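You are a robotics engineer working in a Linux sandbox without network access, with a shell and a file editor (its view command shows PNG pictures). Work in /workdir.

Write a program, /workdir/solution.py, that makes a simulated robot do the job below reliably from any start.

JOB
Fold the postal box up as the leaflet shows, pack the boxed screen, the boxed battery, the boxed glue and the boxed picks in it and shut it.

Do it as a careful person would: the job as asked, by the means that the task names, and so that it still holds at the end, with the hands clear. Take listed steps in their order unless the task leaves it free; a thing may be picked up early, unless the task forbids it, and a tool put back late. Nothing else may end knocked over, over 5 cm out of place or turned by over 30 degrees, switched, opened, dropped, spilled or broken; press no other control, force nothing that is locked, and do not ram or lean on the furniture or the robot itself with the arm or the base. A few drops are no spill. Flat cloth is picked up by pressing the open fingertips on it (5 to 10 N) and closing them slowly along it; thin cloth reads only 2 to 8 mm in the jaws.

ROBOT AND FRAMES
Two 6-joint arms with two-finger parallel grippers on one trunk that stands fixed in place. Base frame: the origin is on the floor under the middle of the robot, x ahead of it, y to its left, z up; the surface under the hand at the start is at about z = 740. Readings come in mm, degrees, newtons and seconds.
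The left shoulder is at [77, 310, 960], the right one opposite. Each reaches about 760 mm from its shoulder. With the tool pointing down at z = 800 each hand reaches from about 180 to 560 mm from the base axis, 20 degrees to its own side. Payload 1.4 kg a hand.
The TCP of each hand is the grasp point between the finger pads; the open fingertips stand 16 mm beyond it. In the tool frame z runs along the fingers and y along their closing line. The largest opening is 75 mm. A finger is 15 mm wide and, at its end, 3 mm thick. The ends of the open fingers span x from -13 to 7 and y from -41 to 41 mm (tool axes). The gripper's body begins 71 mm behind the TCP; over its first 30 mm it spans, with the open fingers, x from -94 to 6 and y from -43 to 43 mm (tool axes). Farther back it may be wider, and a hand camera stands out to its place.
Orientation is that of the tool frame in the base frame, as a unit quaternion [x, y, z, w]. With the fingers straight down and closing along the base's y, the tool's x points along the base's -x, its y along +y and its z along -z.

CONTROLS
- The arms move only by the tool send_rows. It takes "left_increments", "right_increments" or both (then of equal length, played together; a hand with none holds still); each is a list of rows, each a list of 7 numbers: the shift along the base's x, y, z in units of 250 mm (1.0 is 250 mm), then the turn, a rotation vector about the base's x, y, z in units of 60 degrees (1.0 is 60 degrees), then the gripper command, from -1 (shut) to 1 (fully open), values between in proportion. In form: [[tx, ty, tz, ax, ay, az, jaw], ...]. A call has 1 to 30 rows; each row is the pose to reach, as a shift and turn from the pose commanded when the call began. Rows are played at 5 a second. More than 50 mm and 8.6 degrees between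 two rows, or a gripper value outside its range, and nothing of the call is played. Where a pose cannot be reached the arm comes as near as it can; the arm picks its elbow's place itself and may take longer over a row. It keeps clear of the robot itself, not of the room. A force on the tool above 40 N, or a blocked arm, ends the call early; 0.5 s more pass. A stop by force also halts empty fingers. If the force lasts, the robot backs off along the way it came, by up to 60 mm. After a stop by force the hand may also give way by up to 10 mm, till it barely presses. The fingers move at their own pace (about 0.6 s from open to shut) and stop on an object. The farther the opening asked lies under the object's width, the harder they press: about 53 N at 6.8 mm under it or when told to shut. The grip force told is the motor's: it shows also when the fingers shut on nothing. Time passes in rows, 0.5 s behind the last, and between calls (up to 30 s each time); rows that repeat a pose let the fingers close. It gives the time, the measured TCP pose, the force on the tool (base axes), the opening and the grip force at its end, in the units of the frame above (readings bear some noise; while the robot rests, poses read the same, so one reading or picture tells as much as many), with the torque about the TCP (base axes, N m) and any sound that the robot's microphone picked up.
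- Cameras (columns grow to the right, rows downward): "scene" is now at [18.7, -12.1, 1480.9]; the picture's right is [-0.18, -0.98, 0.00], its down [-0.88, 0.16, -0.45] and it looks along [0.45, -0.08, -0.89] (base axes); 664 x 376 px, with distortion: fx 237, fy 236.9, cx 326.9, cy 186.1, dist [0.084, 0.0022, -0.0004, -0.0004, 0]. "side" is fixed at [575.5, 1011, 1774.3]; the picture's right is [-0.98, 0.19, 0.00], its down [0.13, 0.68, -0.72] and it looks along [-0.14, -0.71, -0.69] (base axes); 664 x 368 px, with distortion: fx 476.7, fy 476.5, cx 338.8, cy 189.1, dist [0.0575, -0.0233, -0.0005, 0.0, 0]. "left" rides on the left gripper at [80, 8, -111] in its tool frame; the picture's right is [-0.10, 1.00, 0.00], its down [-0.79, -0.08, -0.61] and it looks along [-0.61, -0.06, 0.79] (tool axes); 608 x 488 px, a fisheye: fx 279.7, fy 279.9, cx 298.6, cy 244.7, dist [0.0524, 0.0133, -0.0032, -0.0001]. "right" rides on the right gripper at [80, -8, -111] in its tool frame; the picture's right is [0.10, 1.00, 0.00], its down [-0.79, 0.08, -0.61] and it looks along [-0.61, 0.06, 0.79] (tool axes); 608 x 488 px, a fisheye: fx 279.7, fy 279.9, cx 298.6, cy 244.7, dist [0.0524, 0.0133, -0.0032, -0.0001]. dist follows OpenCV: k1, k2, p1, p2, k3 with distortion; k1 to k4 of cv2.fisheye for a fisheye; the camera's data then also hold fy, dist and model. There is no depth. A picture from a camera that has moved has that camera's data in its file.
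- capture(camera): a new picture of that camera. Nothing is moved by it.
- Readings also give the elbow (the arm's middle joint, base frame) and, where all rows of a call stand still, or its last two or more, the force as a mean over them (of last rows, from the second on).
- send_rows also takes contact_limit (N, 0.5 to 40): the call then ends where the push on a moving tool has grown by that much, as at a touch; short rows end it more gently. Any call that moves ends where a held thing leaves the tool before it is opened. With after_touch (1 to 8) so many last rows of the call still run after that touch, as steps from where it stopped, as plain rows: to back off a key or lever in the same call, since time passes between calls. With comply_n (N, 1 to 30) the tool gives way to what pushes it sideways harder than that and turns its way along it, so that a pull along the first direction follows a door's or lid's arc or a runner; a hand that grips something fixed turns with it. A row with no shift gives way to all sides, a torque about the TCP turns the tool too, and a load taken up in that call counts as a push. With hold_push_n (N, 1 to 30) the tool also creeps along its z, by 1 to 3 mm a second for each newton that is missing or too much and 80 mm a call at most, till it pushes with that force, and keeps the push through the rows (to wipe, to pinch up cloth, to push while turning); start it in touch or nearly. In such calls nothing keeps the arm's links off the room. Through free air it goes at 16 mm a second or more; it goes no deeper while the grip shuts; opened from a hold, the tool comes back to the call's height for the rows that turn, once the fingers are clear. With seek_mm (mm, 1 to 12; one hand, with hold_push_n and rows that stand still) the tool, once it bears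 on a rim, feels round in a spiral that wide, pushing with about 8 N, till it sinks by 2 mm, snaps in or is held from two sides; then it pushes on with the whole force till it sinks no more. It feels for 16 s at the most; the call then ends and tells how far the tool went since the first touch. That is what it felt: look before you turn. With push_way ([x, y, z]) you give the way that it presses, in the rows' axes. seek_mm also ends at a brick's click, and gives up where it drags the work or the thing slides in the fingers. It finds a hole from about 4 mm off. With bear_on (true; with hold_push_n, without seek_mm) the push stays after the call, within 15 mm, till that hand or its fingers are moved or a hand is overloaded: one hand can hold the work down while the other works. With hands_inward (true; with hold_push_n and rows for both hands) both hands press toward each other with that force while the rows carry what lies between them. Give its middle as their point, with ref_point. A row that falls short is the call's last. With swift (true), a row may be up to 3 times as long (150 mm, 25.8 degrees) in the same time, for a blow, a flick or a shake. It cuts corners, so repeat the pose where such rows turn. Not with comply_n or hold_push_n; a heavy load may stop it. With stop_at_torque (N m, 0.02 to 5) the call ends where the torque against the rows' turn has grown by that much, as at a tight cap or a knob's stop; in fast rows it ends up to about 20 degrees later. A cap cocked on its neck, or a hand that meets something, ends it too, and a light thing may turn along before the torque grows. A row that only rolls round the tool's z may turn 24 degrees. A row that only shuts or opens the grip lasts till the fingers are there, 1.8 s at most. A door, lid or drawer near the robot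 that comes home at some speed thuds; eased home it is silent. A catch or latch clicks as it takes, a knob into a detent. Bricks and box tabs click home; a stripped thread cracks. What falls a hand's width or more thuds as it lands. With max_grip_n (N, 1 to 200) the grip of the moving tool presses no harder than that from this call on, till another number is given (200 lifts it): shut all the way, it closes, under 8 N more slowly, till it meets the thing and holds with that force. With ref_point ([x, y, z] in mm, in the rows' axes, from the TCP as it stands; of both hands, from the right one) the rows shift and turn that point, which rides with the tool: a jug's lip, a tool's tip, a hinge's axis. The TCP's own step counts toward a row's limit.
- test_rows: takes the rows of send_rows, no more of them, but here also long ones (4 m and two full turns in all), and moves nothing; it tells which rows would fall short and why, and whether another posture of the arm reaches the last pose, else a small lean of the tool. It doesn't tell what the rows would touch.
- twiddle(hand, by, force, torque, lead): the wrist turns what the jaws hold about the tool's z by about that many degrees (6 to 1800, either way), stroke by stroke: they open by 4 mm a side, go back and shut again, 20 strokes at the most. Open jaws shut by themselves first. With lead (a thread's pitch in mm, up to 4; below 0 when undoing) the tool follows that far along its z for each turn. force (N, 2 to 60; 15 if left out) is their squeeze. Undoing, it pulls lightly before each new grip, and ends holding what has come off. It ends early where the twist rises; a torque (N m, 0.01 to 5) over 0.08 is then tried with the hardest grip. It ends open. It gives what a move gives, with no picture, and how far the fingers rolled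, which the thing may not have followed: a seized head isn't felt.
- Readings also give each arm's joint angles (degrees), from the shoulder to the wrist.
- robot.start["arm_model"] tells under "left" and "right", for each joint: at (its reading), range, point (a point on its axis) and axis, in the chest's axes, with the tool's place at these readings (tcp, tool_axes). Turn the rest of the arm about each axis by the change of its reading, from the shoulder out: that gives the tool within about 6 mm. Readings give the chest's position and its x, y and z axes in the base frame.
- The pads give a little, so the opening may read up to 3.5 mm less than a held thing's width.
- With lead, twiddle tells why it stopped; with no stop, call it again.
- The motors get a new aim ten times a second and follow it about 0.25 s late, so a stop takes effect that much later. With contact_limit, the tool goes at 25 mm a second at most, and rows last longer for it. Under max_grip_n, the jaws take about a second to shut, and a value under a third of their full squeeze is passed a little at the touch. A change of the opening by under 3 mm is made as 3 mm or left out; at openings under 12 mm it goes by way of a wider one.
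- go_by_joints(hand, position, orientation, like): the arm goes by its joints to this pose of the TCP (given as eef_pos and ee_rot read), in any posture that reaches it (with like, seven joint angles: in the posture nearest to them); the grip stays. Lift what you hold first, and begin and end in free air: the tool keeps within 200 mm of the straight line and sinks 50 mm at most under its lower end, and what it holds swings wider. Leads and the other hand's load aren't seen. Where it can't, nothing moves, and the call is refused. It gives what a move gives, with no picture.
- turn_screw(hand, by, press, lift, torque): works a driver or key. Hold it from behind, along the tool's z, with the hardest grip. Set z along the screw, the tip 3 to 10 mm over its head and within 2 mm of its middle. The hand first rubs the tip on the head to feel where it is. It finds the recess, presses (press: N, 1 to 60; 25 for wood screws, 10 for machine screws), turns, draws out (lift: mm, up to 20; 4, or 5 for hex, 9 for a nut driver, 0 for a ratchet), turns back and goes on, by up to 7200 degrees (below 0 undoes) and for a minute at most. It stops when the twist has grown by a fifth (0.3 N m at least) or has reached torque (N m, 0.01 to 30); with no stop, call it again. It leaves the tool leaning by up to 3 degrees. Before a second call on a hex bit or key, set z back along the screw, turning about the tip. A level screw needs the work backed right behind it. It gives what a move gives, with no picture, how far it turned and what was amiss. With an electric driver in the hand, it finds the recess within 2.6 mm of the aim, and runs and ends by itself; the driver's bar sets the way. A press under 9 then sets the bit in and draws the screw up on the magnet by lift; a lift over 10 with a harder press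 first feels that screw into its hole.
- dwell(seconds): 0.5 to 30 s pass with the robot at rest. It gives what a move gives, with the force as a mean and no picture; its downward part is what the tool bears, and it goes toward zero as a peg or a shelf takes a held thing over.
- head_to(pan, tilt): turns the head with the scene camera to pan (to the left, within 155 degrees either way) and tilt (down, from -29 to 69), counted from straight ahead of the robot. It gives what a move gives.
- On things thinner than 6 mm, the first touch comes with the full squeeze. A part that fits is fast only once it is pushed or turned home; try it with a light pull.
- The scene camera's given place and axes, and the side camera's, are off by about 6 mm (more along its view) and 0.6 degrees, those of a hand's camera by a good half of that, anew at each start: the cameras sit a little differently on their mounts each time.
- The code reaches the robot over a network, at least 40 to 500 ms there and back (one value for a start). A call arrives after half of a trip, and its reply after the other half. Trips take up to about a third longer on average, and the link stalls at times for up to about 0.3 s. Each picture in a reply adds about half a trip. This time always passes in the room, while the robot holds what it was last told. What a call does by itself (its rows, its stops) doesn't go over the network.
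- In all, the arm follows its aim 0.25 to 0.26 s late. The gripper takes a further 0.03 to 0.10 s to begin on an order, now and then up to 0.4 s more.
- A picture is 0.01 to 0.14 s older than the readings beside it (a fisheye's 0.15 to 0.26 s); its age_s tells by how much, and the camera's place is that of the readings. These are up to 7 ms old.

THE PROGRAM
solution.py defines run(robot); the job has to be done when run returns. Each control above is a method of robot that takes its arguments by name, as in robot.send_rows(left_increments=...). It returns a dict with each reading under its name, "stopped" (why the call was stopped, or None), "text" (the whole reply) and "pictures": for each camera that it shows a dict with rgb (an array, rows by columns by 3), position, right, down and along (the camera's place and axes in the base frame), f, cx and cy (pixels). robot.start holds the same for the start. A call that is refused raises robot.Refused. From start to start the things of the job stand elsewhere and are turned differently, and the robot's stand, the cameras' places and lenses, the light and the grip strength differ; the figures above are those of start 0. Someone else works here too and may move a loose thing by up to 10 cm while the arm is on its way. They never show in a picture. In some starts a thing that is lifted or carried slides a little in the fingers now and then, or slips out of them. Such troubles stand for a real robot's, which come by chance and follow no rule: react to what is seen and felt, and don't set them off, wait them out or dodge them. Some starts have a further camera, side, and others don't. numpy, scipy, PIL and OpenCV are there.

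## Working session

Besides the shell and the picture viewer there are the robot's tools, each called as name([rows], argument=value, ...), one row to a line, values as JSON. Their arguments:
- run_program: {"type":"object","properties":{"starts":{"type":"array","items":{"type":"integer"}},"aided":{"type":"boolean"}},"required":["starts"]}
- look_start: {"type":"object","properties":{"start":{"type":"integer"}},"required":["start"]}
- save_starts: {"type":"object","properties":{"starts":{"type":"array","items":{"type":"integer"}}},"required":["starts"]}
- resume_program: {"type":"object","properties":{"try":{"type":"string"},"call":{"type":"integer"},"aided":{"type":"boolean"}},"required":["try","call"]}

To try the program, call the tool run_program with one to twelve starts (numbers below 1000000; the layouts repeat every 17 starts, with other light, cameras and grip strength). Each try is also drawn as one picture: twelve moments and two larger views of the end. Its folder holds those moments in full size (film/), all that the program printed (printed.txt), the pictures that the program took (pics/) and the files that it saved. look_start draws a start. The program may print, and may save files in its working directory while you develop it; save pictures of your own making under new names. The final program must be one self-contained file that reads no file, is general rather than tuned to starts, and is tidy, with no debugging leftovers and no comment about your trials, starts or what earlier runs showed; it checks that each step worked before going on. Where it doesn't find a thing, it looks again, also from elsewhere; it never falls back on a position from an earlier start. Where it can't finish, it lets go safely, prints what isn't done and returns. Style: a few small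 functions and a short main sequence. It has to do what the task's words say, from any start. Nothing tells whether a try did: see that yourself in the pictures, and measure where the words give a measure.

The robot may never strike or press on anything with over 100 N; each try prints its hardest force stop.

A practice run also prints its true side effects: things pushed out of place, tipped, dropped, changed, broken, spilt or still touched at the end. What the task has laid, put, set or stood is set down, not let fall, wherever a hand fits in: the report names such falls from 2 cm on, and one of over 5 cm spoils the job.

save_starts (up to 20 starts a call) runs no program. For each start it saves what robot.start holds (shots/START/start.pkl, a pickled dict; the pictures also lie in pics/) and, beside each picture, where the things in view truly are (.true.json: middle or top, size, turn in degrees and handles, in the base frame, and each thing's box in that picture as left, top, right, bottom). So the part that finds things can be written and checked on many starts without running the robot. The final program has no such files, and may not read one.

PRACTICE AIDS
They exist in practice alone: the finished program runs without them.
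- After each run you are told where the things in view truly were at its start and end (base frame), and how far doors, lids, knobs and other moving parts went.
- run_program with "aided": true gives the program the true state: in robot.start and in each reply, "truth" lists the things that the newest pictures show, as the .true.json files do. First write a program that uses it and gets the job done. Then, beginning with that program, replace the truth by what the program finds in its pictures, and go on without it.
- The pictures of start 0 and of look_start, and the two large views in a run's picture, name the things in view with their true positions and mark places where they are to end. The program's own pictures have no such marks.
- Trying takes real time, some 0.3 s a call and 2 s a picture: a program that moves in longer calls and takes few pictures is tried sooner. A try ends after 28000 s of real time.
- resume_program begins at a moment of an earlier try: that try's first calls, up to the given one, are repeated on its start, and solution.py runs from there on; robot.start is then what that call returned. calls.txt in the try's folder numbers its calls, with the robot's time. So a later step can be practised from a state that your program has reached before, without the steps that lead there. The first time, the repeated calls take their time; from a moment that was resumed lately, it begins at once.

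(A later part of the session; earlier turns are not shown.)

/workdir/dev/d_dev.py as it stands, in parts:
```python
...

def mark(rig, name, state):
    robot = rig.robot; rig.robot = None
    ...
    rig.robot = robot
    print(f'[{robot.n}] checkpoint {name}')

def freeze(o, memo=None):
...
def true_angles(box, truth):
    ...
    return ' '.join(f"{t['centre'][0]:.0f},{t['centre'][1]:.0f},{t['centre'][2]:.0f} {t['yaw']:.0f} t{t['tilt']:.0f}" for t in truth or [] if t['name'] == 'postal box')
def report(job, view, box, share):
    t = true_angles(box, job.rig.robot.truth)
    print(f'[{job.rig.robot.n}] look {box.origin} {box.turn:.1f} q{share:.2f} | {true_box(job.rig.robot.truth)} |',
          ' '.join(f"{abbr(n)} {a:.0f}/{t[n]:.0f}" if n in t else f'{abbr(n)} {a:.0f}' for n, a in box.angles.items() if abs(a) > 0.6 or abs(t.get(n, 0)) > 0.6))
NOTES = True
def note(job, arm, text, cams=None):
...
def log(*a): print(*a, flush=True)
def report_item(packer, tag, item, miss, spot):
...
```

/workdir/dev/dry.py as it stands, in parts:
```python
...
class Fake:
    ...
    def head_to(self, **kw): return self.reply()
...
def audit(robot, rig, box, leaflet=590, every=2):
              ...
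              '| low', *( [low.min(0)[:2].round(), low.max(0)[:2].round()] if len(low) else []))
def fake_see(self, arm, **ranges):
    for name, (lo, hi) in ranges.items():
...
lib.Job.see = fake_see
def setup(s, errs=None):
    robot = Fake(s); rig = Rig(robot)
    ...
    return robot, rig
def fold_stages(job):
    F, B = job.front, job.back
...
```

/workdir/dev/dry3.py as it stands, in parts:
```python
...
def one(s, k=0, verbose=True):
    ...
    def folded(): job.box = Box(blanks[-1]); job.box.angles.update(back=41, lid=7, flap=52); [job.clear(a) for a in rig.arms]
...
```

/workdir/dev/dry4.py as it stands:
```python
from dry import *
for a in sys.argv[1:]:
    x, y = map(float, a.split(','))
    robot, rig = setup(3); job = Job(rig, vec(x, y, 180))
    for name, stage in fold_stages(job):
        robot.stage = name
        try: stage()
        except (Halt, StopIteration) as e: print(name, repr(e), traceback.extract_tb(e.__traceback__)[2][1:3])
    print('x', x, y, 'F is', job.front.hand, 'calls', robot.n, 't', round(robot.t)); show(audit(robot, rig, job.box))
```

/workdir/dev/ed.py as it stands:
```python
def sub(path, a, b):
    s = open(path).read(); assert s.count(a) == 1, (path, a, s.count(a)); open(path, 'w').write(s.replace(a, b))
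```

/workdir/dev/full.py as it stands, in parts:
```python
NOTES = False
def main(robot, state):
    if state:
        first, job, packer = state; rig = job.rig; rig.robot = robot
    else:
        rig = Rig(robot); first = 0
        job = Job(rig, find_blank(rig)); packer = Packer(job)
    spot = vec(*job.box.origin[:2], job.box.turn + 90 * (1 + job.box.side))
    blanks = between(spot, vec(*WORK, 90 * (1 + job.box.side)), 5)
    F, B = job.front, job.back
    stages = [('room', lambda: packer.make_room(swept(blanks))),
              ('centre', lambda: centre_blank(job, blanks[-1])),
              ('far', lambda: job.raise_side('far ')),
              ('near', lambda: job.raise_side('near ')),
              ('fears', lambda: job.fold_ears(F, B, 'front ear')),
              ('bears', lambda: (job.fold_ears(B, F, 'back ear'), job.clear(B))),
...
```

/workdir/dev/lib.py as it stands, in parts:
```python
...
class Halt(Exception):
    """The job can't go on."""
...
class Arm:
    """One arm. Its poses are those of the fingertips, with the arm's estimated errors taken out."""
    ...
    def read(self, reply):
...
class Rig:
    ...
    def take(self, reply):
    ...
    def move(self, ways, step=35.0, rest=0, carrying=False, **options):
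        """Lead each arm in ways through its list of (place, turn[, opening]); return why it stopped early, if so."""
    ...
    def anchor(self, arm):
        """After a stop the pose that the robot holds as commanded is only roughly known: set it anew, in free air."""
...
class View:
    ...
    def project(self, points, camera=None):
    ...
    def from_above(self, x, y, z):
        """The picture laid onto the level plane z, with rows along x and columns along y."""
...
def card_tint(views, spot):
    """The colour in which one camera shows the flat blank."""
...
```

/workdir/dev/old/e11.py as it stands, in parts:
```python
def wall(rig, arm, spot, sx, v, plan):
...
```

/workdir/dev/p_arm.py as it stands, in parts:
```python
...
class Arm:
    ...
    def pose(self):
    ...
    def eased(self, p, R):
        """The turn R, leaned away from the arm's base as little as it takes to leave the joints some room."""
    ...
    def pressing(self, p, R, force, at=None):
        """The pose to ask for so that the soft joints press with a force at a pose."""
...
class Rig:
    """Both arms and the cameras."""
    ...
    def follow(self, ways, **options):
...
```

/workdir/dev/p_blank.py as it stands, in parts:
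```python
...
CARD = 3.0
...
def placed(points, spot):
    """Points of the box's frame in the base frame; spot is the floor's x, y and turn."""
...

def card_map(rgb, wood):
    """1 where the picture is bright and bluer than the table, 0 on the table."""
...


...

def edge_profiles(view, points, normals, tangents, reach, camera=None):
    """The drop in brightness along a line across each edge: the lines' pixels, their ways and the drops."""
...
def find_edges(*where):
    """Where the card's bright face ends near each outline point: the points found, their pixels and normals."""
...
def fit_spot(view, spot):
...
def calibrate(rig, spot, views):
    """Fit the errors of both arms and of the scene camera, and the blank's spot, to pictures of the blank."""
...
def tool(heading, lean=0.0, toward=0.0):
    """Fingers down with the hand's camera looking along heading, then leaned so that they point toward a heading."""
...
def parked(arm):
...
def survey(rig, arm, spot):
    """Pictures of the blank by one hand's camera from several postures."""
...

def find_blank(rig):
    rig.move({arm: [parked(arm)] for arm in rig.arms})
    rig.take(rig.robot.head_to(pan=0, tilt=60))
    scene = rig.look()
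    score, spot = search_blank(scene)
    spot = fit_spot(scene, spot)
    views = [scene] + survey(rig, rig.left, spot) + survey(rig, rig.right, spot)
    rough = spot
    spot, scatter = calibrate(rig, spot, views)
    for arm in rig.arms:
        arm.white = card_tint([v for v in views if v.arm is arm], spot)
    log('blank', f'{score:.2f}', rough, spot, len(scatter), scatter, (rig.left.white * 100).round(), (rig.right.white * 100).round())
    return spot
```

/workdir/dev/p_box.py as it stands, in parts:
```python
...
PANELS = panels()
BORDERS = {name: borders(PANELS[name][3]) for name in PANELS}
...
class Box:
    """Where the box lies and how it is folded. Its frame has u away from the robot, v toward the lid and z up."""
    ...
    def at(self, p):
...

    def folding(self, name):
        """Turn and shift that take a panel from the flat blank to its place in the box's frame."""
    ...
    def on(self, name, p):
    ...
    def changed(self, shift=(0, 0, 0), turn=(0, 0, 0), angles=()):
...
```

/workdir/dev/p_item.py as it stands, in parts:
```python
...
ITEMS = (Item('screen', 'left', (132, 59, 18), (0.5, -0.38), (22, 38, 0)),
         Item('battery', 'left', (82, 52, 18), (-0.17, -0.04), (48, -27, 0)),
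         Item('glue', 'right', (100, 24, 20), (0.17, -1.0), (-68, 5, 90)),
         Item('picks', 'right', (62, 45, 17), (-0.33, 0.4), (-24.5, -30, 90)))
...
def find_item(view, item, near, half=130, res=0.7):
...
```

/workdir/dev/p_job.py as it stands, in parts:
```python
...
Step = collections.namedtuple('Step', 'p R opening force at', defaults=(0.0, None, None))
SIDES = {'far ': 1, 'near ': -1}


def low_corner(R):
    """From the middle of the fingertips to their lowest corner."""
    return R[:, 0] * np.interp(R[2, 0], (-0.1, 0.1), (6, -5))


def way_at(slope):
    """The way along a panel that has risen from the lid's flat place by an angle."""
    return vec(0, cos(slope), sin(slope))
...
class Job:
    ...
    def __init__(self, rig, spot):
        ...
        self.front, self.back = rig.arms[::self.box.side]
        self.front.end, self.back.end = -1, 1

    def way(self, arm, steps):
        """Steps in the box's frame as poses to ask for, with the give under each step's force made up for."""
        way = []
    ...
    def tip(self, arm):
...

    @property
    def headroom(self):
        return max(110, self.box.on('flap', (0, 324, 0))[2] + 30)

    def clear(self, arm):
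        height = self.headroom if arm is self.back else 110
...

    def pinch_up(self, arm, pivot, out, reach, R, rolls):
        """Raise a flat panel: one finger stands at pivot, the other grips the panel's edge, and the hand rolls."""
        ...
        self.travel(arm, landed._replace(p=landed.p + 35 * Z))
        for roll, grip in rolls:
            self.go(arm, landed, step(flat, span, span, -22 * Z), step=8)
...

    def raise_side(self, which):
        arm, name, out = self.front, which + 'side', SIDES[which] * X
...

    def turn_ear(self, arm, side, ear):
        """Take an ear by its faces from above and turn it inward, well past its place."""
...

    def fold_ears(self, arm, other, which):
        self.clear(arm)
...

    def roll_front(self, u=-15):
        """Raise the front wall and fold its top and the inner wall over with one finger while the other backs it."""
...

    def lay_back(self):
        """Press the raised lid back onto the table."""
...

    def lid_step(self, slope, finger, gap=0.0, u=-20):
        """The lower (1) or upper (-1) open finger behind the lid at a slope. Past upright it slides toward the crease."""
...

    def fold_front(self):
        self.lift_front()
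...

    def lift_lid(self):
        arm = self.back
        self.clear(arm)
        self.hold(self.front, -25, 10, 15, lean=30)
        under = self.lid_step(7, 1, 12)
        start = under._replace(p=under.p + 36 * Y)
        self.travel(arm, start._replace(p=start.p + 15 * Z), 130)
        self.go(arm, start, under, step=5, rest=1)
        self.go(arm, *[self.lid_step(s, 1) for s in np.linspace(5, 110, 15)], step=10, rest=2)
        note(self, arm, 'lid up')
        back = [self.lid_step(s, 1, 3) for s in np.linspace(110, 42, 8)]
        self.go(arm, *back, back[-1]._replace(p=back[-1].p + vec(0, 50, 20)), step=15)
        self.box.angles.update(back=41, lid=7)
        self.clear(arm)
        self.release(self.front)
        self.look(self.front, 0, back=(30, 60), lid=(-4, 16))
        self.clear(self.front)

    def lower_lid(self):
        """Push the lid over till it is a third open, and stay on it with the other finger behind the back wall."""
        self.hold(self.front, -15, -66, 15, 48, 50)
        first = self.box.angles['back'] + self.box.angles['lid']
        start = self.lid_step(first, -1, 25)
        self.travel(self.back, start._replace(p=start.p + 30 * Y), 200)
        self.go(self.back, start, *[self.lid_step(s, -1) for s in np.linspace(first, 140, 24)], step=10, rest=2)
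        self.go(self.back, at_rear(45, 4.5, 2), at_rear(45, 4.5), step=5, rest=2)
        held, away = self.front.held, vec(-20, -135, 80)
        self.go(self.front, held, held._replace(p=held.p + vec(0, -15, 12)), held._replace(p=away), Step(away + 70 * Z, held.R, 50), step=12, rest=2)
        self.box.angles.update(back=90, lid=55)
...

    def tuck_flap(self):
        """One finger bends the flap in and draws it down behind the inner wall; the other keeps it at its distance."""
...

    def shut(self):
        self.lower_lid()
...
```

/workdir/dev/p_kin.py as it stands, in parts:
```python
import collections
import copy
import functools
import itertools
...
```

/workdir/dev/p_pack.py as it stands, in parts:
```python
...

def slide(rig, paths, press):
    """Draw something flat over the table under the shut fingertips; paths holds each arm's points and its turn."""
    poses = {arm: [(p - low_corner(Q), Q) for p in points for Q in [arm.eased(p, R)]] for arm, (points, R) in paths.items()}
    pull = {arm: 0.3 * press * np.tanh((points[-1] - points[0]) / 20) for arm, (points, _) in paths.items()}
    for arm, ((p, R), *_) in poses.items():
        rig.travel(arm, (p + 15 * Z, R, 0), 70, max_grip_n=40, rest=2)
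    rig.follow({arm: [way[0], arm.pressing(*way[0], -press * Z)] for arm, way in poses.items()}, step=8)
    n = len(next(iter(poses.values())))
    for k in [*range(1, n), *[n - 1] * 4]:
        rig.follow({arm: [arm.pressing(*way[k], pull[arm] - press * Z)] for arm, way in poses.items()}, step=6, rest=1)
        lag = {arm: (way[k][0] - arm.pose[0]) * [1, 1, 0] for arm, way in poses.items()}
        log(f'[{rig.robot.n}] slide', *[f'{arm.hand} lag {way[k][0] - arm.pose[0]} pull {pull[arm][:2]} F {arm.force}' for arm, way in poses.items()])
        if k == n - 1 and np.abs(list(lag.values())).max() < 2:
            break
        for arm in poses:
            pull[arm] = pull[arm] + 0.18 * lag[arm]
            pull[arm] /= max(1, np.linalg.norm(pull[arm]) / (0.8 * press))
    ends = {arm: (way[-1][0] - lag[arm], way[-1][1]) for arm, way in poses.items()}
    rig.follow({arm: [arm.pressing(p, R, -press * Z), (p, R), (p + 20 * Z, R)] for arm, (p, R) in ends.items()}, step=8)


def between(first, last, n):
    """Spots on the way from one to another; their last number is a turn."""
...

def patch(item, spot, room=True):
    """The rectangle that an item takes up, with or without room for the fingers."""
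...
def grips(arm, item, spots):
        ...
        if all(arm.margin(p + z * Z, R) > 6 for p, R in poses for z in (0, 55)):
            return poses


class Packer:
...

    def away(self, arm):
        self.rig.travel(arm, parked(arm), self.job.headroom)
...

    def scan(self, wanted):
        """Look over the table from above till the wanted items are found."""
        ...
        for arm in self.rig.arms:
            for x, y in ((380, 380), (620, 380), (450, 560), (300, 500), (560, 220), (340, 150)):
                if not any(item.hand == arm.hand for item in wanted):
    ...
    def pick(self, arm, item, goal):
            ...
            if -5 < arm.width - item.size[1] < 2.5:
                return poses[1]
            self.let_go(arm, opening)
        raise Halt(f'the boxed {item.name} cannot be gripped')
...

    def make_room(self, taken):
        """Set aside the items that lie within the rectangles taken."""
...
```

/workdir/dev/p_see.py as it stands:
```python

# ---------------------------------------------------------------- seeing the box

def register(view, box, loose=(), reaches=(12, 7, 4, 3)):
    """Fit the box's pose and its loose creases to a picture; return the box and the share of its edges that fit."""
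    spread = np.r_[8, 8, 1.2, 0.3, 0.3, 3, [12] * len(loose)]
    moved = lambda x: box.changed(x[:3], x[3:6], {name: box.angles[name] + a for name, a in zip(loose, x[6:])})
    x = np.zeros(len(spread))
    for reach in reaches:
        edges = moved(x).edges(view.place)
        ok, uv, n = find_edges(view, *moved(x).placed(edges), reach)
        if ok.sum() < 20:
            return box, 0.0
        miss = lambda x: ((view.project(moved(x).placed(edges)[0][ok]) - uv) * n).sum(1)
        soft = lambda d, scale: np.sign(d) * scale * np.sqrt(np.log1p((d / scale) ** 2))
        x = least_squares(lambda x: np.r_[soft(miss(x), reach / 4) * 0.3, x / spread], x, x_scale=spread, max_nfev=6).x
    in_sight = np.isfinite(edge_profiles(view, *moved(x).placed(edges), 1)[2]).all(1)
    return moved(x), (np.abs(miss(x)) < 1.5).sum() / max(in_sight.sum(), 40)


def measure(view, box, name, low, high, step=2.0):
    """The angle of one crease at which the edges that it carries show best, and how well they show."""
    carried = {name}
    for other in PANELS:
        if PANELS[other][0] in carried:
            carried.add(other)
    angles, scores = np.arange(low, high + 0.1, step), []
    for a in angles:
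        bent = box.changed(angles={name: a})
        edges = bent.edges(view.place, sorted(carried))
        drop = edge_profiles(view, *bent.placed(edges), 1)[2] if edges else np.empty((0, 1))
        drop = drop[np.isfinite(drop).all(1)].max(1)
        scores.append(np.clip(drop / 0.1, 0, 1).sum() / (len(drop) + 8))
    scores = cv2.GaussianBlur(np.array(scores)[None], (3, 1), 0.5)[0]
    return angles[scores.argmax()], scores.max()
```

```bash
cd /workdir/dev && mkdir -p old/c7 && cp p_*.py full.py d_dev.py dry*.py old/c7/ && cat > /tmp/ed1.py <<'E'
from ed import sub
import re
# ---- search from the panels, in p_see
s = open('p_blank.py').read()
a = s.index('def card_map'); b = s.index('def edge_profiles')
s = s[:a] + s[b:]
a = s.index('def find_blank')
s = s[:a] + '''def find_blank(rig):
    """Find the flat blank, and calibrate the arms on it; again if it was moved meanwhile."""
    rig.move({arm: [parked(arm)] for arm in rig.arms})
    for tilt in (60, 54, 66, 60):
        rig.take(rig.robot.head_to(pan=0, tilt=tilt))
        scene = rig.look()
        score, box = search(scene, Box(vec(400, 0, 0)), range(0, 360, 4))
        log('search', score, box.spot)
        if score < 0.4:
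            continue
        spot = fit_spot(scene, box.spot)
        views = [scene] + survey(rig, rig.left, spot) + survey(rig, rig.right, spot)
        scene = rig.look()
        moved = fit_spot(scene, search(scene, box, range(-40, 41, 4))[1].spot) - spot
        log('moved', moved)
        if np.abs(np.r_[moved[:2], 3 * wrap(moved[2])]).max() > 3:
            continue
        spot, scatter = calibrate(rig, spot, views)
        for arm in rig.arms:
            arm.white = card_tint([v for v in views if v.arm is arm], spot)
        log('blank', spot, len(scatter), scatter, (rig.left.white * 100).round(), (rig.right.white * 100).round())
        return spot
    raise Halt('the postal box is not to be found')
'''
open('p_blank.py', 'w').write(s)

sub('p_box.py', '''    def folding(self, name):''', '''    @property
    def spot(self):
        return vec(*self.origin[:2], self.turn + 90 * (1 + self.side))

    def folding(self, name):''')

open('p_see.py', 'w').write('''

# ---------------------------------------------------------------- seeing the box

def card_map(view, x, y):
    """The table from above: 1 where it is bright and bluer than the wood, else 0."""
    top = view.from_above(x, y, TABLE + CARD) + 1
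    near = top[(x > 300) & (x < 600)].reshape(-1, 3)
    warmth = near[:, 0] / near[:, 2] * (near[:, 1] > np.median(near[:, 1]) * 0.7)
    wood = np.median(near[warmth > np.percentile(warmth, 60)], 0)
    tint = np.log(top[..., 2] / top[..., 0]) - np.log(wood[2] / wood[0])
    return (np.clip((tint - 0.1) / 0.15, 0, 1) * (top[..., 2] > wood[2])).astype(np.float32)


def search(view, box, turns, res=4.0):
    """How well the box's shape matches the scene at best, and the box shifted and turned to that place."""
    x, y = np.arange(-60, 900, res), np.arange(-640, 640, res)
    card, best = card_map(view, x, y), (-1, box)
    for turn in turns:
        turned, inside = box.changed(turn=Z * turn), np.zeros((151, 151), np.uint8)
        middle = turned.at(70 * Y)
        for name in PANELS:
            rays = turned.at(turned.on(name, BORDERS[name][0])) - view.place
            shape = view.place + rays * (TABLE + CARD - view.place[2]) / rays[:, 2:] - middle
            cv2.fillConvexPoly(inside, np.round(shape[:, 1::-1] / res + 75).astype(np.int32), 1)
        rim = cv2.dilate(inside, np.ones((9, 9))) - inside
        score = cv2.matchTemplate(card, (inside / inside.sum() - rim / rim.sum()).astype(np.float32), cv2.TM_CCORR)
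        i, j = np.unravel_index(score.argmax(), score.shape)
        if score[i, j] > best[0]:
            best = score[i, j], turned.changed(vec(x[i + 75], y[j + 75], TABLE) - middle)
    return best


def register(view, box, loose=(), reaches=(12, 7, 4, 3)):
    """Fit the box's pose and its loose creases to a picture; return the box and the share of its edges that fit."""
    spread = np.r_[8, 8, 1.2, 0.3, 0.3, 3, [12] * len(loose)]
    moved = lambda x: box.changed(x[:3], x[3:6], {name: box.angles[name] + a for name, a in zip(loose, x[6:])})
    x = np.zeros(len(spread))
    for reach in reaches:
        edges = moved(x).edges(view.place)
        ok, uv, n = find_edges(view, *moved(x).placed(edges), reach)
        if ok.sum() < 20:
            return box, 0.0
        miss = lambda x: ((view.project(moved(x).placed(edges)[0][ok]) - uv) * n).sum(1)
        soft = lambda d, scale: np.sign(d) * scale * np.sqrt(np.log1p((d / scale) ** 2))
        x = least_squares(lambda x: np.r_[soft(miss(x), reach / 4) * 0.3, x / spread], x, x_scale=spread, max_nfev=6).x
    in_sight = np.isfinite(edge_profiles(view, *moved(x).placed(edges), 1)[2]).all(1)
    return moved(x), (np.abs(miss(x)) < 1.5).sum() / max(in_sight.sum(), 40)


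def shapes(ranges):
    """Every combination of angles; ranges gives them for each crease, or for a tuple of creases that bend alike."""
    groups = [(names,) if isinstance(names, str) else names for names in ranges]
    return [{name: a for names, a in zip(groups, angles) for name in names} for angles in itertools.product(*ranges.values())]


def best_shape(view, box, choices):
    """Of some choices of angles, the one whose edges show best; those near the box's own are preferred."""
    carried = set(choices[0])
    for name in PANELS:
        if PANELS[name][0] in carried:
            carried.add(name)

    def score(angles):
        bent = box.changed(angles=angles)
        edges = bent.edges(view.place, sorted(carried))
        drop = edge_profiles(view, *bent.placed(edges), 1)[2] if edges else np.empty((0, 1))
        drop = drop[np.isfinite(drop).all(1)].max(1)
        surprise = max(abs(a - box.angles[name]) for name, a in angles.items())
        return np.clip(drop / 0.1, 0, 1).sum() / (len(drop) + 8) - min(0.003 * surprise, 0.1)

    return max(choices, key=score)


def perceive(view, box, choices):
    """The box as a picture shows it, with the best of each list of choices, and the share of its edges that fit."""
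    box = register(view, box)[0]
    for some in choices:
        box = box.changed(angles=best_shape(view, box, some))
    return register(view, box, [name for name in PANELS if box.angles[name]], (5, 3, 3))
''')

s = open('p_job.py').read()
a = s.index('    def clear(self, arm):'); b = s.index('    def pinch_up(')
s = s[:a] + '''    def other(self, arm):
        return self.back if arm is self.front else self.front

    def clear(self, arm):
        """Take a hand out of the other's way."""
        height, (_, v, z) = self.headroom if arm is self.back else 110, self.tip(arm)
        if v * arm.end < 270 or z < height:
            self.travel(arm, Step(vec(0, 280 * arm.end, max(height + 8, 150)), tool(0, 10)), height, exact=False)
        self.rig.anchor(arm)

    def park(self, arm):
        self.rig.travel(arm, parked(arm), self.headroom)
        self.rig.anchor(arm)

    def back_off(self):
        """Let go of whatever the hands hold and draw them back along their fingers."""
        for arm in self.rig.arms:
            with contextlib.suppress(Halt):
                p, R = arm.pose
                self.rig.move({arm: [(p, R, min(arm.width + 15, 75))] * 4 + [(p - 45 * R[:, 2], R)]}, step=10)
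        for arm in self.rig.arms:
            with contextlib.suppress(Halt):
                self.rig.anchor(arm)
                self.park(arm)

    def hold(self, arm, u, v, force=25, z=CARD, lean=35):
        """Press the box onto the table, leaning away from the other hand; return the step without the force."""
        p, R = vec(u, v, z), tool(0, lean, -90 * arm.end)
        self.clear(self.other(arm))
        self.travel(arm, Step(p + 20 * Z, R))
        self.go(arm, Step(p, R), Step(p, R, 0, force * (0.2 * Y * (z > CARD) - Z)), step=8, rest=1)
        return Step(p, R)

    @contextlib.contextmanager
    def holding(self, arm, *where, **how):
        held = self.hold(arm, *where, **how)
        yield
        self.clear(self.other(arm))
        self.go(arm, held, held._replace(p=held.p + 20 * Z), step=8)

    def adopt(self, box):
        self.box = self.box.changed((box.origin - self.box.origin) * [1, 1, 0], Z * (box.turn - self.box.turn), box.angles)

    def see(self, arm, *choices):
        """Take the box's place and shape from a hand's picture; return the picture if the box was made out."""
        view = self.rig.look(arm)
        box, share = perceive(view, self.box, choices)
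        report(self, view, box, share, choices)
        if share > 0.55:
            self.adopt(box)
            return view

    def find(self):
        """Look for the box with the head."""
        for arm in self.rig.arms:
            self.park(arm)
        view = self.rig.look()
        box, share = register(view, search(view, self.box, range(-40, 41, 4))[1], (), (5, 3, 2))
        report(self, view, box, share, ())
        self.adopt(box)

    def look(self, arm, v, *choices, across=False):
        """Look at the box from above v, and for it elsewhere if it is not there; return its creases' angles."""
        where = (vec(0, v - 20 * arm.end, 175), tool(-90 * arm.end)) if across else (vec(10, v, 175), tool(0))
        for shift in (0, 0, 25):
            self.clear(self.other(arm))
            self.travel(arm, Step(where[0] + shift * arm.end * Y, where[1]), exact=False, rest=2)
            if self.see(arm, *choices):
                return self.box.angles
            self.find()
        raise Halt('the postal box cannot be made out')

''' + s[b:]

a = s.index('    def raise_side('); b = s.index('    def turn_ear(')
s = s[:a] + '''    def is_folded(self, name):
        """Whether a side wall, a wing or the flap has been folded far enough."""
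        fold, choices = FOLDS[name], shapes({name: range(0, 101, 2)})
        if 'side' in name:
            ears = tuple(ear for ear in PANELS if PANELS[ear][0] == name)
            choices = shapes({name: range(0, 41, 2), ears: [0]}) + shapes({name: range(60, 101, 2), ears: range(-48, 1, 8)})
        arm, v = (self.front, -60) if 'side' in name else (self.back, 240)
        return self.look(arm, v, choices, across=name != 'flap')[name] > fold.rest - 5

    def fold(self, name):
        """Lift a panel's edge off the table and bend it over so far that it springs back to its place."""
        fold, out = FOLDS[name], PANELS[name][1]
        arm = self.front if 'side' in name else self.back
        if self.box.angles[name] < 35:
            self.pinch_up(arm, fold.at - 12.5 * out + CARD * Z, out, fold.length + 12.5, fold.R)
            self.box.angles[name] = 14
            self.is_folded(name)
        else:
            self.overbend[name] += min(fold.rest - self.box.angles[name], 8)
        with self.holding(self.other(arm), *fold.held):
            self.push_over(arm, name, fold.at, fold.length, fold.R, min(fold.bend + self.overbend[name], 172))
        self.box.angles.update({ear: -32 for ear in PANELS if PANELS[ear][0] == name}, **{name: fold.rest})

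''' + s[b:]

a = s.index('    def fold_ears('); b = s.index('    def roll_front(')
s = s[:a] + '''    def ears_are_in(self, ear):
        arm = self.front if 'front' in ear else self.back
        angles = self.look(arm, 60 * arm.end, *(shapes({side + ear: range(-60, 111, 2)}) for side in SIDES))
        return all(angles[side + ear] > 68 for side in SIDES)

    def turn_ears(self, ear):
        arm = self.front if 'front' in ear else self.back
        with self.holding(self.other(arm), -15, -60 * arm.end):
            for side in SIDES:
                if self.box.angles[side + ear] <= 68:
                    self.turn_ear(arm, side, ear)
                    self.box.angles[side + ear] = 85

''' + s[b:]

a = s.index('    def lay_back('); 
s = s[:a] + '''    def front_is_up(self):
        bends = ('top', 'inner')
        choices = shapes({'front': [0, *range(30, 71, 2)], bends: range(0, 17, 4)})
        return self.look(self.front, -60, choices)['front'] > 29

    def raise_front(self):
        self.pinch_up(self.front, vec(0, -121, CARD), -Y, 61.5, tool(0, 20, 0), (30, 36))
        self.box.angles.update(top=4, inner=6)
        self.look(self.front, -60, shapes({('top', 'inner'): range(0, 17)}))
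        with self.holding(self.back, -25, 15):
            self.scoop(self.front, 'inner', -182.5, 'front', dict(top=14, inner=6), 88)
        self.box.angles.update(front=49, top=6, inner=6)

    def front_is_locked(self):
        choices = shapes({'front': range(36, 91, 3), ('top', 'inner'): range(0, 71, 7)}) + [LOCKED]
        angles = self.look(self.front, -60, choices)
        return angles['front'] > 82 and angles['top'] + angles['inner'] > 165

    def lock_front(self):
        with self.holding(self.back, -25, 15):
            self.roll_front()
        self.box.angles.update({side + part: 90 for side in SIDES for part in ('side', 'front ear')}, **LOCKED)

    def lid_slope(self):
        angles = self.look(self.front, 0, shapes({'back': range(0, 61, 2), 'lid': (0, 4, 8)}))
        return angles['back'] + angles['lid']

    def raise_back(self):
        self.look(self.back, 240)
        self.pinch_up(self.back, vec(0, 274, CARD), Y, 50, tool(0, 20, 0))
        self.box.angles['flap'] = 16
        self.look(self.back, 240, shapes({'flap': range(0, 41, 2)}))
        with self.holding(self.front, -25, 10, 15, lean=30):
            self.scoop(self.back, 'flap', 324, 'back', dict(lid=14, flap=max(self.box.angles['flap'], 10)), 91)
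            self.box.angles.update(back=44, lid=4, flap=20)

    def lay_back(self):
        """Press the raised lid back onto the table, where its wings and flap can be folded."""
        def step(a, gap=0.0, force=None):
            p = self.box.changed(angles=dict(back=a, lid=0)).on('lid', (-20, 180, CARD + gap))
            return Step(p, tool(0, 10), 0, force)

        first = self.box.angles['back']
        with self.holding(self.front, -25, 10, 15, lean=30):
            self.travel(self.back, step(first, 25), 210)
            down = [step(a, 0, 2.5 * vec(0, sin(a), -cos(a))) for a in np.linspace(first, 0, 8)]
            self.go(self.back, *down, step(0, 0, -12 * Z), step=10, rest=3)
            self.go(self.back, step(0), step(10), step(20, 20), step=10)
            self.box.angles.update(back=4, lid=0)

''' + s[s.index('    def lid_step('):]

a = s.index('    def fold_front('); b = s.index('    def tuck_flap(')
s = s[:a] + '''    def lift_lid(self):
        arm = self.back
        self.look(arm, 240)
        under = self.lid_step(7, 1, 12)
        start = under._replace(p=under.p + 36 * Y)
        with self.holding(self.front, -25, 10, 15, lean=30):
            self.travel(arm, start._replace(p=start.p + 15 * Z), 130)
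            self.go(arm, start, under, step=5, rest=1)
            self.go(arm, *[self.lid_step(s, 1) for s in np.linspace(5, 110, 15)], step=10, rest=2)
            note(self, arm, 'lid up')
            back = [self.lid_step(s, 1, 3) for s in np.linspace(110, 42, 8)]
            self.go(arm, *back, back[-1]._replace(p=back[-1].p + vec(0, 50, 20)), step=15)
            self.box.angles.update(back=39, lid=5)

    def lower_lid(self):
        """Push the lid over till it is a third open, and stay on it with the other finger behind the back wall."""
        held, away = self.hold(self.front, -15, -66, 15, 48, 50), vec(-20, -135, 80)
        first = self.box.angles['back'] + self.box.angles['lid']
        start = self.lid_step(first, -1, 25)
        self.travel(self.back, start._replace(p=start.p + 30 * Y), self.headroom + 10)
        self.go(self.back, start, *[self.lid_step(s, -1) for s in np.linspace(first, 140, 24)], step=10, rest=2)
        self.go(self.back, at_rear(45, 4.5, 2), at_rear(45, 4.5), step=5, rest=2)
        self.go(self.front, held, held._replace(p=held.p + vec(0, -15, 12)), held._replace(p=away), Step(away + 70 * Z, held.R, 50), step=12, rest=2)
        self.box.angles.update(back=90, lid=55)
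        if not self.see(self.front, shapes({'lid': range(30, 81, 2)})):
            raise Halt('the lid has not come down')

''' + s[b:]
a = s.index('    def shut(')
s = s[:a] + '''    def is_shut(self):
        choices = shapes({'back': range(30, 70, 3), 'lid': range(0, 60, 5), 'flap': [50]}) + shapes({'back': [88], 'lid': range(70, 99, 2), 'flap': [85]})
        angles = self.look(self.front, -40, choices)
        return angles['back'] + angles['lid'] > 176

    def shut(self):
        self.lower_lid()
        self.tuck_flap()
        self.box.angles.update(back=88, lid=94, flap=85)
'''
s = s.replace("def pinch_up(self, arm, pivot, out, reach, R, rolls):", "def pinch_up(self, arm, pivot, out, reach, R, rolls=(19, 33)):")
s = s.replace("for roll, grip in rolls:", "for roll, grip in zip(rolls, (14, 10)):")
s = s.replace("""SIDES = {'far ': 1, 'near ': -1}
""", """SIDES = {'far ': 1, 'near ': -1}
LOCKED = dict(front=90, top=94, inner=85)
# a point of the crease, the panel's length, the hand's turn, the angle to bend it to, the one it keeps, the spot to hold
Fold = collections.namedtuple('Fold', 'at length R bend rest held')
FOLDS = {'far side': Fold(vec(101.3, -40, 0), 48.7, tool(90, 28, 90), 153, 88, (-40, 55)),
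         'near side': Fold(vec(-101.3, -40, 0), 48.7, tool(90, 10, 90), 153, 88, (10, 55)),
         'far wing': Fold(vec(97, 225, 0), 41, tool(-90, 15, -90), 160, 88, (-30, 155)),
         'near wing': Fold(vec(-97, 225, 0), 41, tool(-90, 15, -90), 160, 88, (-30, 155)),
         'flap': Fold(vec(0, 283, 0), 41, tool(0, 15, 0), 98, 50, (-30, 155))}
""")
s = s.replace("""        self.front.end, self.back.end = -1, 1
""", """        self.front.end, self.back.end = -1, 1
        self.home = vec(400, 35 * self.box.side, 90 * (1 + self.box.side))
        self.overbend = dict.fromkeys(FOLDS, 0.0)
""")
open('p_job.py', 'w').write(s)
sub('p_kin.py', 'import copy\n', 'import contextlib\nimport copy\n')
E
python3 /tmp/ed1.py && grep -n "def " p_job.py | wc -l
```

```text
Traceback (most recent call last):
  File "/tmp/ed1.py", line 1, in <module>
    from ed import sub
ModuleNotFoundError: No module named 'ed'
```

```bash
cd /workdir/dev && PYTHONPATH=. python3 /tmp/ed1.py && cat > /tmp/ed2.py <<'E'
from ed import sub
s = open('p_pack.py').read()
a = s.index('WORK = '); b = s.index('def between(')
s = s[:a] + '''def slide(rig, paths, press):
    """Draw something flat over the table under the shut fingertips; paths holds each arm's points and its turn."""
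    poses = {arm: [(p - low_corner(Q), Q) for p in points for Q in [arm.eased(p, R)]] for arm, (points, R) in paths.items()}
    pull = {arm: 0.5 * press * d / max(np.linalg.norm(d), 5) for arm, (points, _) in paths.items() for d in [points[-1] - points[0]]}
    for arm, ((p, R), *_) in poses.items():
        rig.travel(arm, (p + 15 * Z, R, 0), 80, max_grip_n=40, rest=2)
    rig.follow({arm: [way[0], arm.pressing(*way[0], -press * Z)] for arm, way in poses.items()}, step=8)
    for first in (1, -1, -1):
        rig.follow({arm: [arm.pressing(*pose, pull[arm] - press * Z) for pose in way[first:]] for arm, way in poses.items()}, step=12)
        lag = {arm: (way[-1][0] - arm.pose[0]) * [1, 1, 0] for arm, way in poses.items()}
        log(f'[{rig.robot.n}] slide', *[f'{arm.hand} way {(way[-1][0] - way[0][0])[:2]} lag {way[-1][0] - arm.pose[0]} F {arm.force}' for arm, way in poses.items()])
        if np.abs(list(lag.values())).max() < 3:
            break
        pull = {arm: pull[arm] + 0.2 * lag[arm].clip(-10, 10) for arm in poses}
    ends = {arm: (way[-1][0] - lag[arm], way[-1][1]) for arm, way in poses.items()}
    rig.follow({arm: [arm.pressing(p, R, -press * Z), (p, R), (p + 20 * Z, R)] for arm, (p, R) in ends.items()}, step=8)


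''' + s[b:]
a = s.index('def between('); b = s.index('def patch(')
s = s[:a] + s[b:]
a = s.index('    def away('); b = s.index('    def scan(')
s = s[:a] + s[b:]
s = s.replace("(560, 220), (340, 150)):", "(560, 220), (340, 150), (420, 0)):")
s = s.replace("""        \"\"\"Grip an item so that it can be set down at goal; return the hand's pose there.\"\"\"""", """        \"\"\"Grip an item so that it can be set down at goal; return the hand's poses here and there.\"\"\"""")
s = s.replace("                return poses[1]\n", "                return poses\n")
a = s.index('    def make_room(')
s = s[:a] + '''    @contextlib.contextmanager
    def carrying(self, arm, item, goal):
        """Pick an item up for the way to goal and look for it afterward; put it back if the way is barred."""
        (p, R), there = self.pick(arm, item, goal)
        try:
            yield there
        except Slipped as trouble:
            log('slipped', trouble)
            self.spots[item] = np.r_[arm.pose[0][:2], TABLE, 0]
            self.let_go(arm, 75)
        except Halt:
            self.rig.travel(arm, (p + 28 * Z, R), self.job.headroom, carrying=True)
            self.put(arm, item, p, R)
            raise
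        self.sight(arm, item)

    def make_room(self, taken):
        """Set aside the items that lie within the rectangles taken; return whether there were any."""
        self.scan([item for item in ITEMS if item not in self.spots])
        for moves in range(12):
            in_way = [item for item, spot in self.spots.items() if overlaps(patch(item, spot, False), taken)]
            if not in_way:
                return moves > 0
            item = min(in_way, key=lambda item: self.spots[item][0])
            arm = self.arm_for(item)
            goal = self.free_spot(arm, item, taken)
            self.job.clear(self.job.other(arm))
            with self.carrying(arm, item, goal) as (p, R):
                self.rig.travel(arm, (p + 28 * Z, R), 38, carrying=True)
                self.put(arm, item, p, R)
                self.spots[item] = goal
        raise Halt('there is no room to fold the postal box')

    def centre(self):
        """Slide the box with both hands to where they reach all of it; return whether anything had to be moved."""
        job, moved = self.job, False
        for _ in range(8):
            spot = job.box.spot
            off = vec(*(job.home - spot)[:2], wrap(job.home[2] - spot[2]))
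            moved |= self.make_room(swept(np.linspace(spot, spot + off, 5)))
            if (np.abs(off) < (6, 15, 3)).all():
                return moved
            paths, moved = {}, True
            for arm, v in ((job.front, -20), (job.back, 180)):
                u = np.clip(345 - job.box.at(v * Y)[0], -60, 60)
                points = [placed(vec(-u * job.box.side, v, CARD), s) for s in np.linspace(spot, spot + 1.15 * off, 5)]
                paths[arm] = np.array(points), tool(0, 22, -90 * arm.side)
                job.clear(arm)
            log('centre from', spot, 'off', off)
            slide(self.rig, paths, 8)
            job.box = job.box.changed(off * [1, 1, 0], Z * off[2])
            job.look(job.front, -60)
        raise Halt('the postal box cannot be slid within reach')

    def place_for(self, item):
        u, v, turn = item.place
        return np.r_[self.job.box.at((u, v, CARD)), self.job.box.turn + turn]

    def is_packed(self, item):
        off = self.spots[item] - self.place_for(item)
        return np.linalg.norm(off[:2]) < 12 and abs(wrap(2 * off[3])) < 20

    def pack(self, item):
        job, arm = self.job, self.arm_for(item)
        job.clear(job.other(arm))
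        if arm is job.back:
            job.park(arm)
        with self.carrying(arm, item, self.place_for(item)) as (p, R):
            self.rig.travel(arm, (p + 75 * Z, arm.eased(p + 75 * Z, R)), job.headroom if arm is job.back else 75, rest=2, carrying=True)
            view = job.see(arm)
            if not view:
                raise Halt('the postal box is not where it was')
            miss, spot = find_item(view, item, arm.pose[0] - (item.size[2] - 11) * Z)
            report_item(self, f'held at {arm.pose[0]}', item, miss, spot)
            spot = spot if miss < 2.5 else np.r_[arm.pose[0], angle(R[1, 0], R[0, 0])]
            goal = self.place_for(item)
            T = rot(Z * wrap(2 * (goal[3] - spot[3])) / 2)
            p, R = np.r_[(goal[:3] + T @ (arm.pose[0] - spot[:3]))[:2], p[2]], T @ R
            self.rig.follow({arm: [(p + 60 * Z, R)]}, step=15, carrying=True)
            self.put(arm, item, p, R)
            self.spots[item] = goal
'''
open('p_pack.py', 'w').write(s)
open('p_main.py', 'w').write('''

# ---------------------------------------------------------------- the job

def plan(job, packer):
    """The steps in their order: what each is, how to tell that it is done, how to try it, and what to do before."""
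    given, centre, nothing = functools.partial, packer.centre, lambda: False
    fold = lambda name: (f'fold the {name}', given(job.is_folded, name), given(job.fold, name), centre)
    turn = lambda ear: (f'turn the {ear}s in', given(job.ears_are_in, ear), given(job.turn_ears, ear), centre)
    pack = lambda item: (f'pack the boxed {item.name}', given(packer.is_packed, item), given(packer.pack, item), nothing)
    return [fold('far side'), fold('near side'), turn('front ear'), turn('back ear'),
            ('raise the front wall', job.front_is_up, job.raise_front, centre),
            ('lock the front wall', job.front_is_locked, job.lock_front, centre),
            ('raise the back wall', lambda: job.lid_slope() > 30, job.raise_back, centre),
            ('lay the lid back', lambda: job.lid_slope() < 18, job.lay_back, nothing),
            fold('far wing'), fold('near wing'), fold('flap'),
            ('lift the lid', lambda: job.lid_slope() > 30, job.lift_lid, centre),
            *map(pack, ITEMS), ('shut the lid', job.is_shut, job.shut, nothing)]


def perform(job, done, attempt, prepare, tries=5):
    """Try a step until it is seen to be done."""
    trouble = 'it does not come out right'
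    for k in range(tries + 1):
        try:
            if done() or prepare() and done():
                return
            if k < tries:
                attempt()
        except Halt as halt:
            trouble = halt
            log('HALT', halt, [f'{f.name}:{f.lineno}' for f in traceback.extract_tb(halt.__traceback__)[1:5]])
            job.back_off()
            job.find()
    raise Halt(trouble)
''')
open('full.py', 'w').write('''NOTES = False
def main(robot, state):
    if state:
        first, job, packer = state; rig = job.rig; rig.robot = robot
    else:
        rig = Rig(robot); first = 0
        job = Job(rig, find_blank(rig)); packer = Packer(job)
    for k, (name, *step) in list(enumerate(plan(job, packer)))[first:]:
        mark(rig, f'{k}', (k, job, packer), name)
        if k == globals().get('UNTIL'): return
        perform(job, *step)
    for arm in rig.arms:
        job.park(arm)
    print('DONE', robot.last['t'])
''')
sub('d_dev.py', 'def mark(rig, name, state):', "def mark(rig, name, state, text=''):")
sub('d_dev.py', "print(f'[{robot.n}] checkpoint {name}')", "print(f'[{robot.n}] == {name} {text}', flush=True)")
sub('d_dev.py', '''def report(job, view, box, share):
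    t = true_angles(box, job.rig.robot.truth)
''', '''def report(job, view, box, share, choices=()):
    t = true_angles(box, job.rig.robot.truth)
    job.rig.robot.views[-1].update(prior=freeze(job.box), choices=choices, white=getattr(view.arm, 'white', None))
    asked = {n for c in choices for n in c[0]}
''')
sub('d_dev.py', '''for n, a in box.angles.items() if abs(a) > 0.6 or abs(t.get(n, 0)) > 0.6))''', '''for n, a in box.angles.items() if n in asked or abs(a - t.get(n, a)) > 7))''')
sub('d_dev.py', "] look {box.origin} {box.turn:.1f}", "] look {view.arm.hand[0] if view.arm else 'S'} {box.origin[:2]} {box.turn:.1f}")
E
PYTHONPATH=. python3 /tmp/ed2.py && echo "p_kin.py p_arm.py p_blank.py p_box.py p_see.py p_item.py p_job.py p_pack.py p_main.py" > PARTS && python3 build.py full.py && cat dry3.py
```

```text
from dry import *
def one(s, k=0, verbose=True):
    T = truth(s); robot, rig = setup(s); rng = np.random.default_rng(k * 17 + s)
    if k:
        for a in rig.arms: a.errors = Arm.PRIOR + Arm.SPREAD * rng.normal(size=21) * 0.9
    b = T['postal box']; spot = vec(*b['centre'][:2], b['yaw'])
    job = Job(rig, spot); packer = Packer(job); ev = []
    packer.spots = {i: vec(*T['boxed ' + i.name]['centre'][:2], TABLE, T['boxed ' + i.name]['yaw'] + 90) for i in ITEMS}
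    packer.scan = lambda w: None; packer.sight = lambda arm, item: 0
    lib.find_item = lambda *a: (0, None); lib.report_item = lambda *a: None
    pick, dn = packer.pick, packer.draw_near
    def pick2(arm, item, goal):
        robot.width = item.size[1] - 1; r = pick(arm, item, goal); ev.append(f'{item.name[:3]}>{goal[0]:.0f},{goal[1]:.0f} L{angle(np.hypot(*r[1][:2, 2]), -r[1][2, 2]):.0f}'); return r
    def dn2(arm, item): dn(arm, item); ev.append(f'DRAW {item.name[:3]} {packer.spots[item][:2].round()}')
    packer.pick, packer.draw_near = pick2, dn2
    blanks = between(spot, vec(*WORK, 90 * (1 + job.box.side)), 5)
    def folded(): job.box = Box(blanks[-1]); job.box.angles.update(back=41, lid=7, flap=52); [job.clear(a) for a in rig.arms]
    for name, stage in [('room', lambda: packer.make_room(swept(blanks))), ('centre', lambda: centre_blank(job, blanks[-1])), ('x', folded)] + [('pack', functools.partial(packer.pack, i)) for i in ITEMS]:
        robot.stage = name
        try: stage()
        except (Halt, StopIteration, AssertionError) as e: ev.append(('FAIL', name, str(e)[-40:], [f'{f.name}:{f.lineno}' for f in traceback.extract_tb(e.__traceback__)[2:5]]))
    if verbose: print(s, job.box.side, *ev)
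    else: [print(s, k, e) for e in ev if e[0] == 'FAIL']
    out = audit(robot, rig, job.box)
    for st, o in out.items():
        bad = [f'{n} {v}' for n, v in o.items() if n != 'low' and v[0] < dict(joint=3, q3=36, hands=40, plat=20, leaf=-999)[n]]
        if bad and verbose: print('     ', st, *bad)
if __name__ == '__main__':
    for k in map(int, sys.argv[1:]):
        for s in range(17): one(s, k, k == 0)
```

```bash
cd /workdir/dev && python3 - <<'E'
s = open('dry.py').read()
a = s.index('def fake_see'); b = s.index('def setup')
s = s[:a] + "lib.Job.see = lambda self, arm, *c: True\n" + s[b:]
s = s[:s.index('def fold_stages')]
s += '''def one(s, k=0, verbose=True, dx=0):
    T = truth(s); robot, rig = setup(s); rng = np.random.default_rng(k * 17 + s)
    if k:
        for a in rig.arms: a.errors = Arm.PRIOR + Arm.SPREAD * rng.normal(size=21) * 0.9
    b = T['postal box']; job = Job(rig, vec(*b['centre'][:2], b['yaw'])); packer = Packer(job); ev = []
    if k: job.home = job.home + rng.uniform(-1, 1, 3) * (6, 15, 3)
    packer.spots = {i: vec(*T['boxed ' + i.name]['centre'][:2], TABLE, T['boxed ' + i.name]['yaw'] + 90) for i in ITEMS}
    packer.scan = lambda w: None; packer.sight = lambda arm, item: 0
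    lib.find_item = lambda *a: (9, None); lib.report_item = lambda *a: None
    pick, dn = packer.pick, packer.draw_near
    def pick2(arm, item, goal):
        robot.width = item.size[1] - 1; r = pick(arm, item, goal); robot.width = None; ev.append(f'{item.name[:3]}>{goal[0]:.0f},{goal[1]:.0f}'); return r
    def dn2(arm, item): dn(arm, item); ev.append(f'DRAW {item.name[:3]} {packer.spots[item][:2].round()}')
    packer.pick, packer.draw_near = pick2, dn2
    for name, done, act, prepare in plan(job, packer):
        robot.stage = name
        try:
            if not (done() or prepare() and done()): act()
            assert done()
        except (Halt, StopIteration, AssertionError) as e: ev.append(('FAIL', name, str(e)[-40:], [f'{f.name}:{f.lineno}' for f in traceback.extract_tb(e.__traceback__)[1:5]]))
    text = [' '.join(map(str, (s, job.box.side, robot.n, round(robot.t), *ev)))] if verbose else [f'{s} {k} {e}' for e in ev if e[0] == 'FAIL']
    for st, o in audit(robot, rig, job.box).items():
        bad = [f'{n} {v}' for n, v in o.items() if n != 'low' and v[0] < dict(joint=2, q3=33 if verbose else 28, hands=35 if verbose else 22, plat=15 if verbose else 3, leaf=-999)[n]]
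        if bad: text.append(f'      {s} {k} {st} ' + ' '.join(bad))
    return text
if __name__ == '__main__':
    from multiprocessing import Pool
    with Pool(2) as p:
        for k in map(int, sys.argv[1:]):
            for text in p.starmap(one, [(s, k, k == 0) for s in range(17)]):
                for t in text: print(t)
'''
open('dry.py', 'w').write(s)
E
rm dry2.py dry3.py dry4.py; time python3 dry.py 0 2>&1 | cut -c1-220 | tail -60
```

```text
0 1 330 1008 scr>366,375 scr>422,-3 bat>448,62 glu>332,30 pic>376,65
1 1 345 1046 pic>331,-435 scr>366,375 scr>422,-3 DRAW bat [548. 351.] bat>448,62 glu>332,30 pic>376,65
2 1 337 1017 pic>331,-435 glu>350,-510 scr>422,-3 bat>448,62 glu>332,30 pic>376,65
3 1 338 1020 pic>331,-435 bat>341,375 scr>422,-3 bat>448,62 glu>332,30 pic>376,65
4 -1 337 1024 glu>350,-360 pic>331,-435 scr>422,3 bat>448,-62 glu>332,-30 pic>376,-65
5 1 336 1025 pic>331,-435 scr>422,-3 DRAW bat [539. 402.] bat>448,62 glu>332,30 pic>376,65
6 -1 336 1022 scr>366,435 scr>422,3 DRAW bat [539. 402.] bat>448,-62 glu>332,-30 pic>376,-65
7 -1 338 1027 scr>366,435 glu>350,-510 scr>422,3 bat>448,-62 glu>332,-30 pic>376,-65
8 1 344 1037 scr>366,375 glu>350,-420 scr>422,-3 DRAW bat [550. 300.] bat>448,62 glu>332,30 pic>376,65
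9 -1 350 1062 glu>350,-360 pic>331,-435 DRAW scr [526. 451.] scr>422,3 DRAW bat [547. 351.] bat>448,-62 glu>332,-30 pic>376,-65
10 1 354 1064 glu>350,-420 scr>366,375 pic>331,-495 scr>422,-3 DRAW bat [544. 377.] bat>448,62 glu>332,30 pic>376,65
11 -1 347 1043 scr>366,435 pic>331,-495 bat>491,435 scr>422,3 bat>448,-62 glu>332,-30 pic>376,-65
12 -1 346 1046 pic>331,-360 scr>366,435 bat>491,435 scr>422,3 bat>448,-62 glu>332,-30 pic>376,-65
13 -1 329 1003 scr>366,435 scr>422,3 bat>448,-62 glu>332,-30 pic>376,-65
14 -1 331 1011 scr>366,435 scr>422,3 bat>448,-62 glu>332,-30 pic>376,-65
15 -1 328 1003 pic>331,-360 scr>422,3 bat>448,-62 glu>332,-30 pic>376,-65
16 -1 344 1041 glu>350,-360 scr>366,435 scr>422,3 DRAW bat [534. 427.] bat>448,-62 glu>332,-30 pic>376,-65
real	1m24.451s
user	2m39.451s
sys	0m0.248s
```

```bash
cd /workdir/dev && (python3 dry.py 1 2 > /tmp/dry12.txt 2>&1 &) ; python3 build.py full.py
```

```text
(no output)
```

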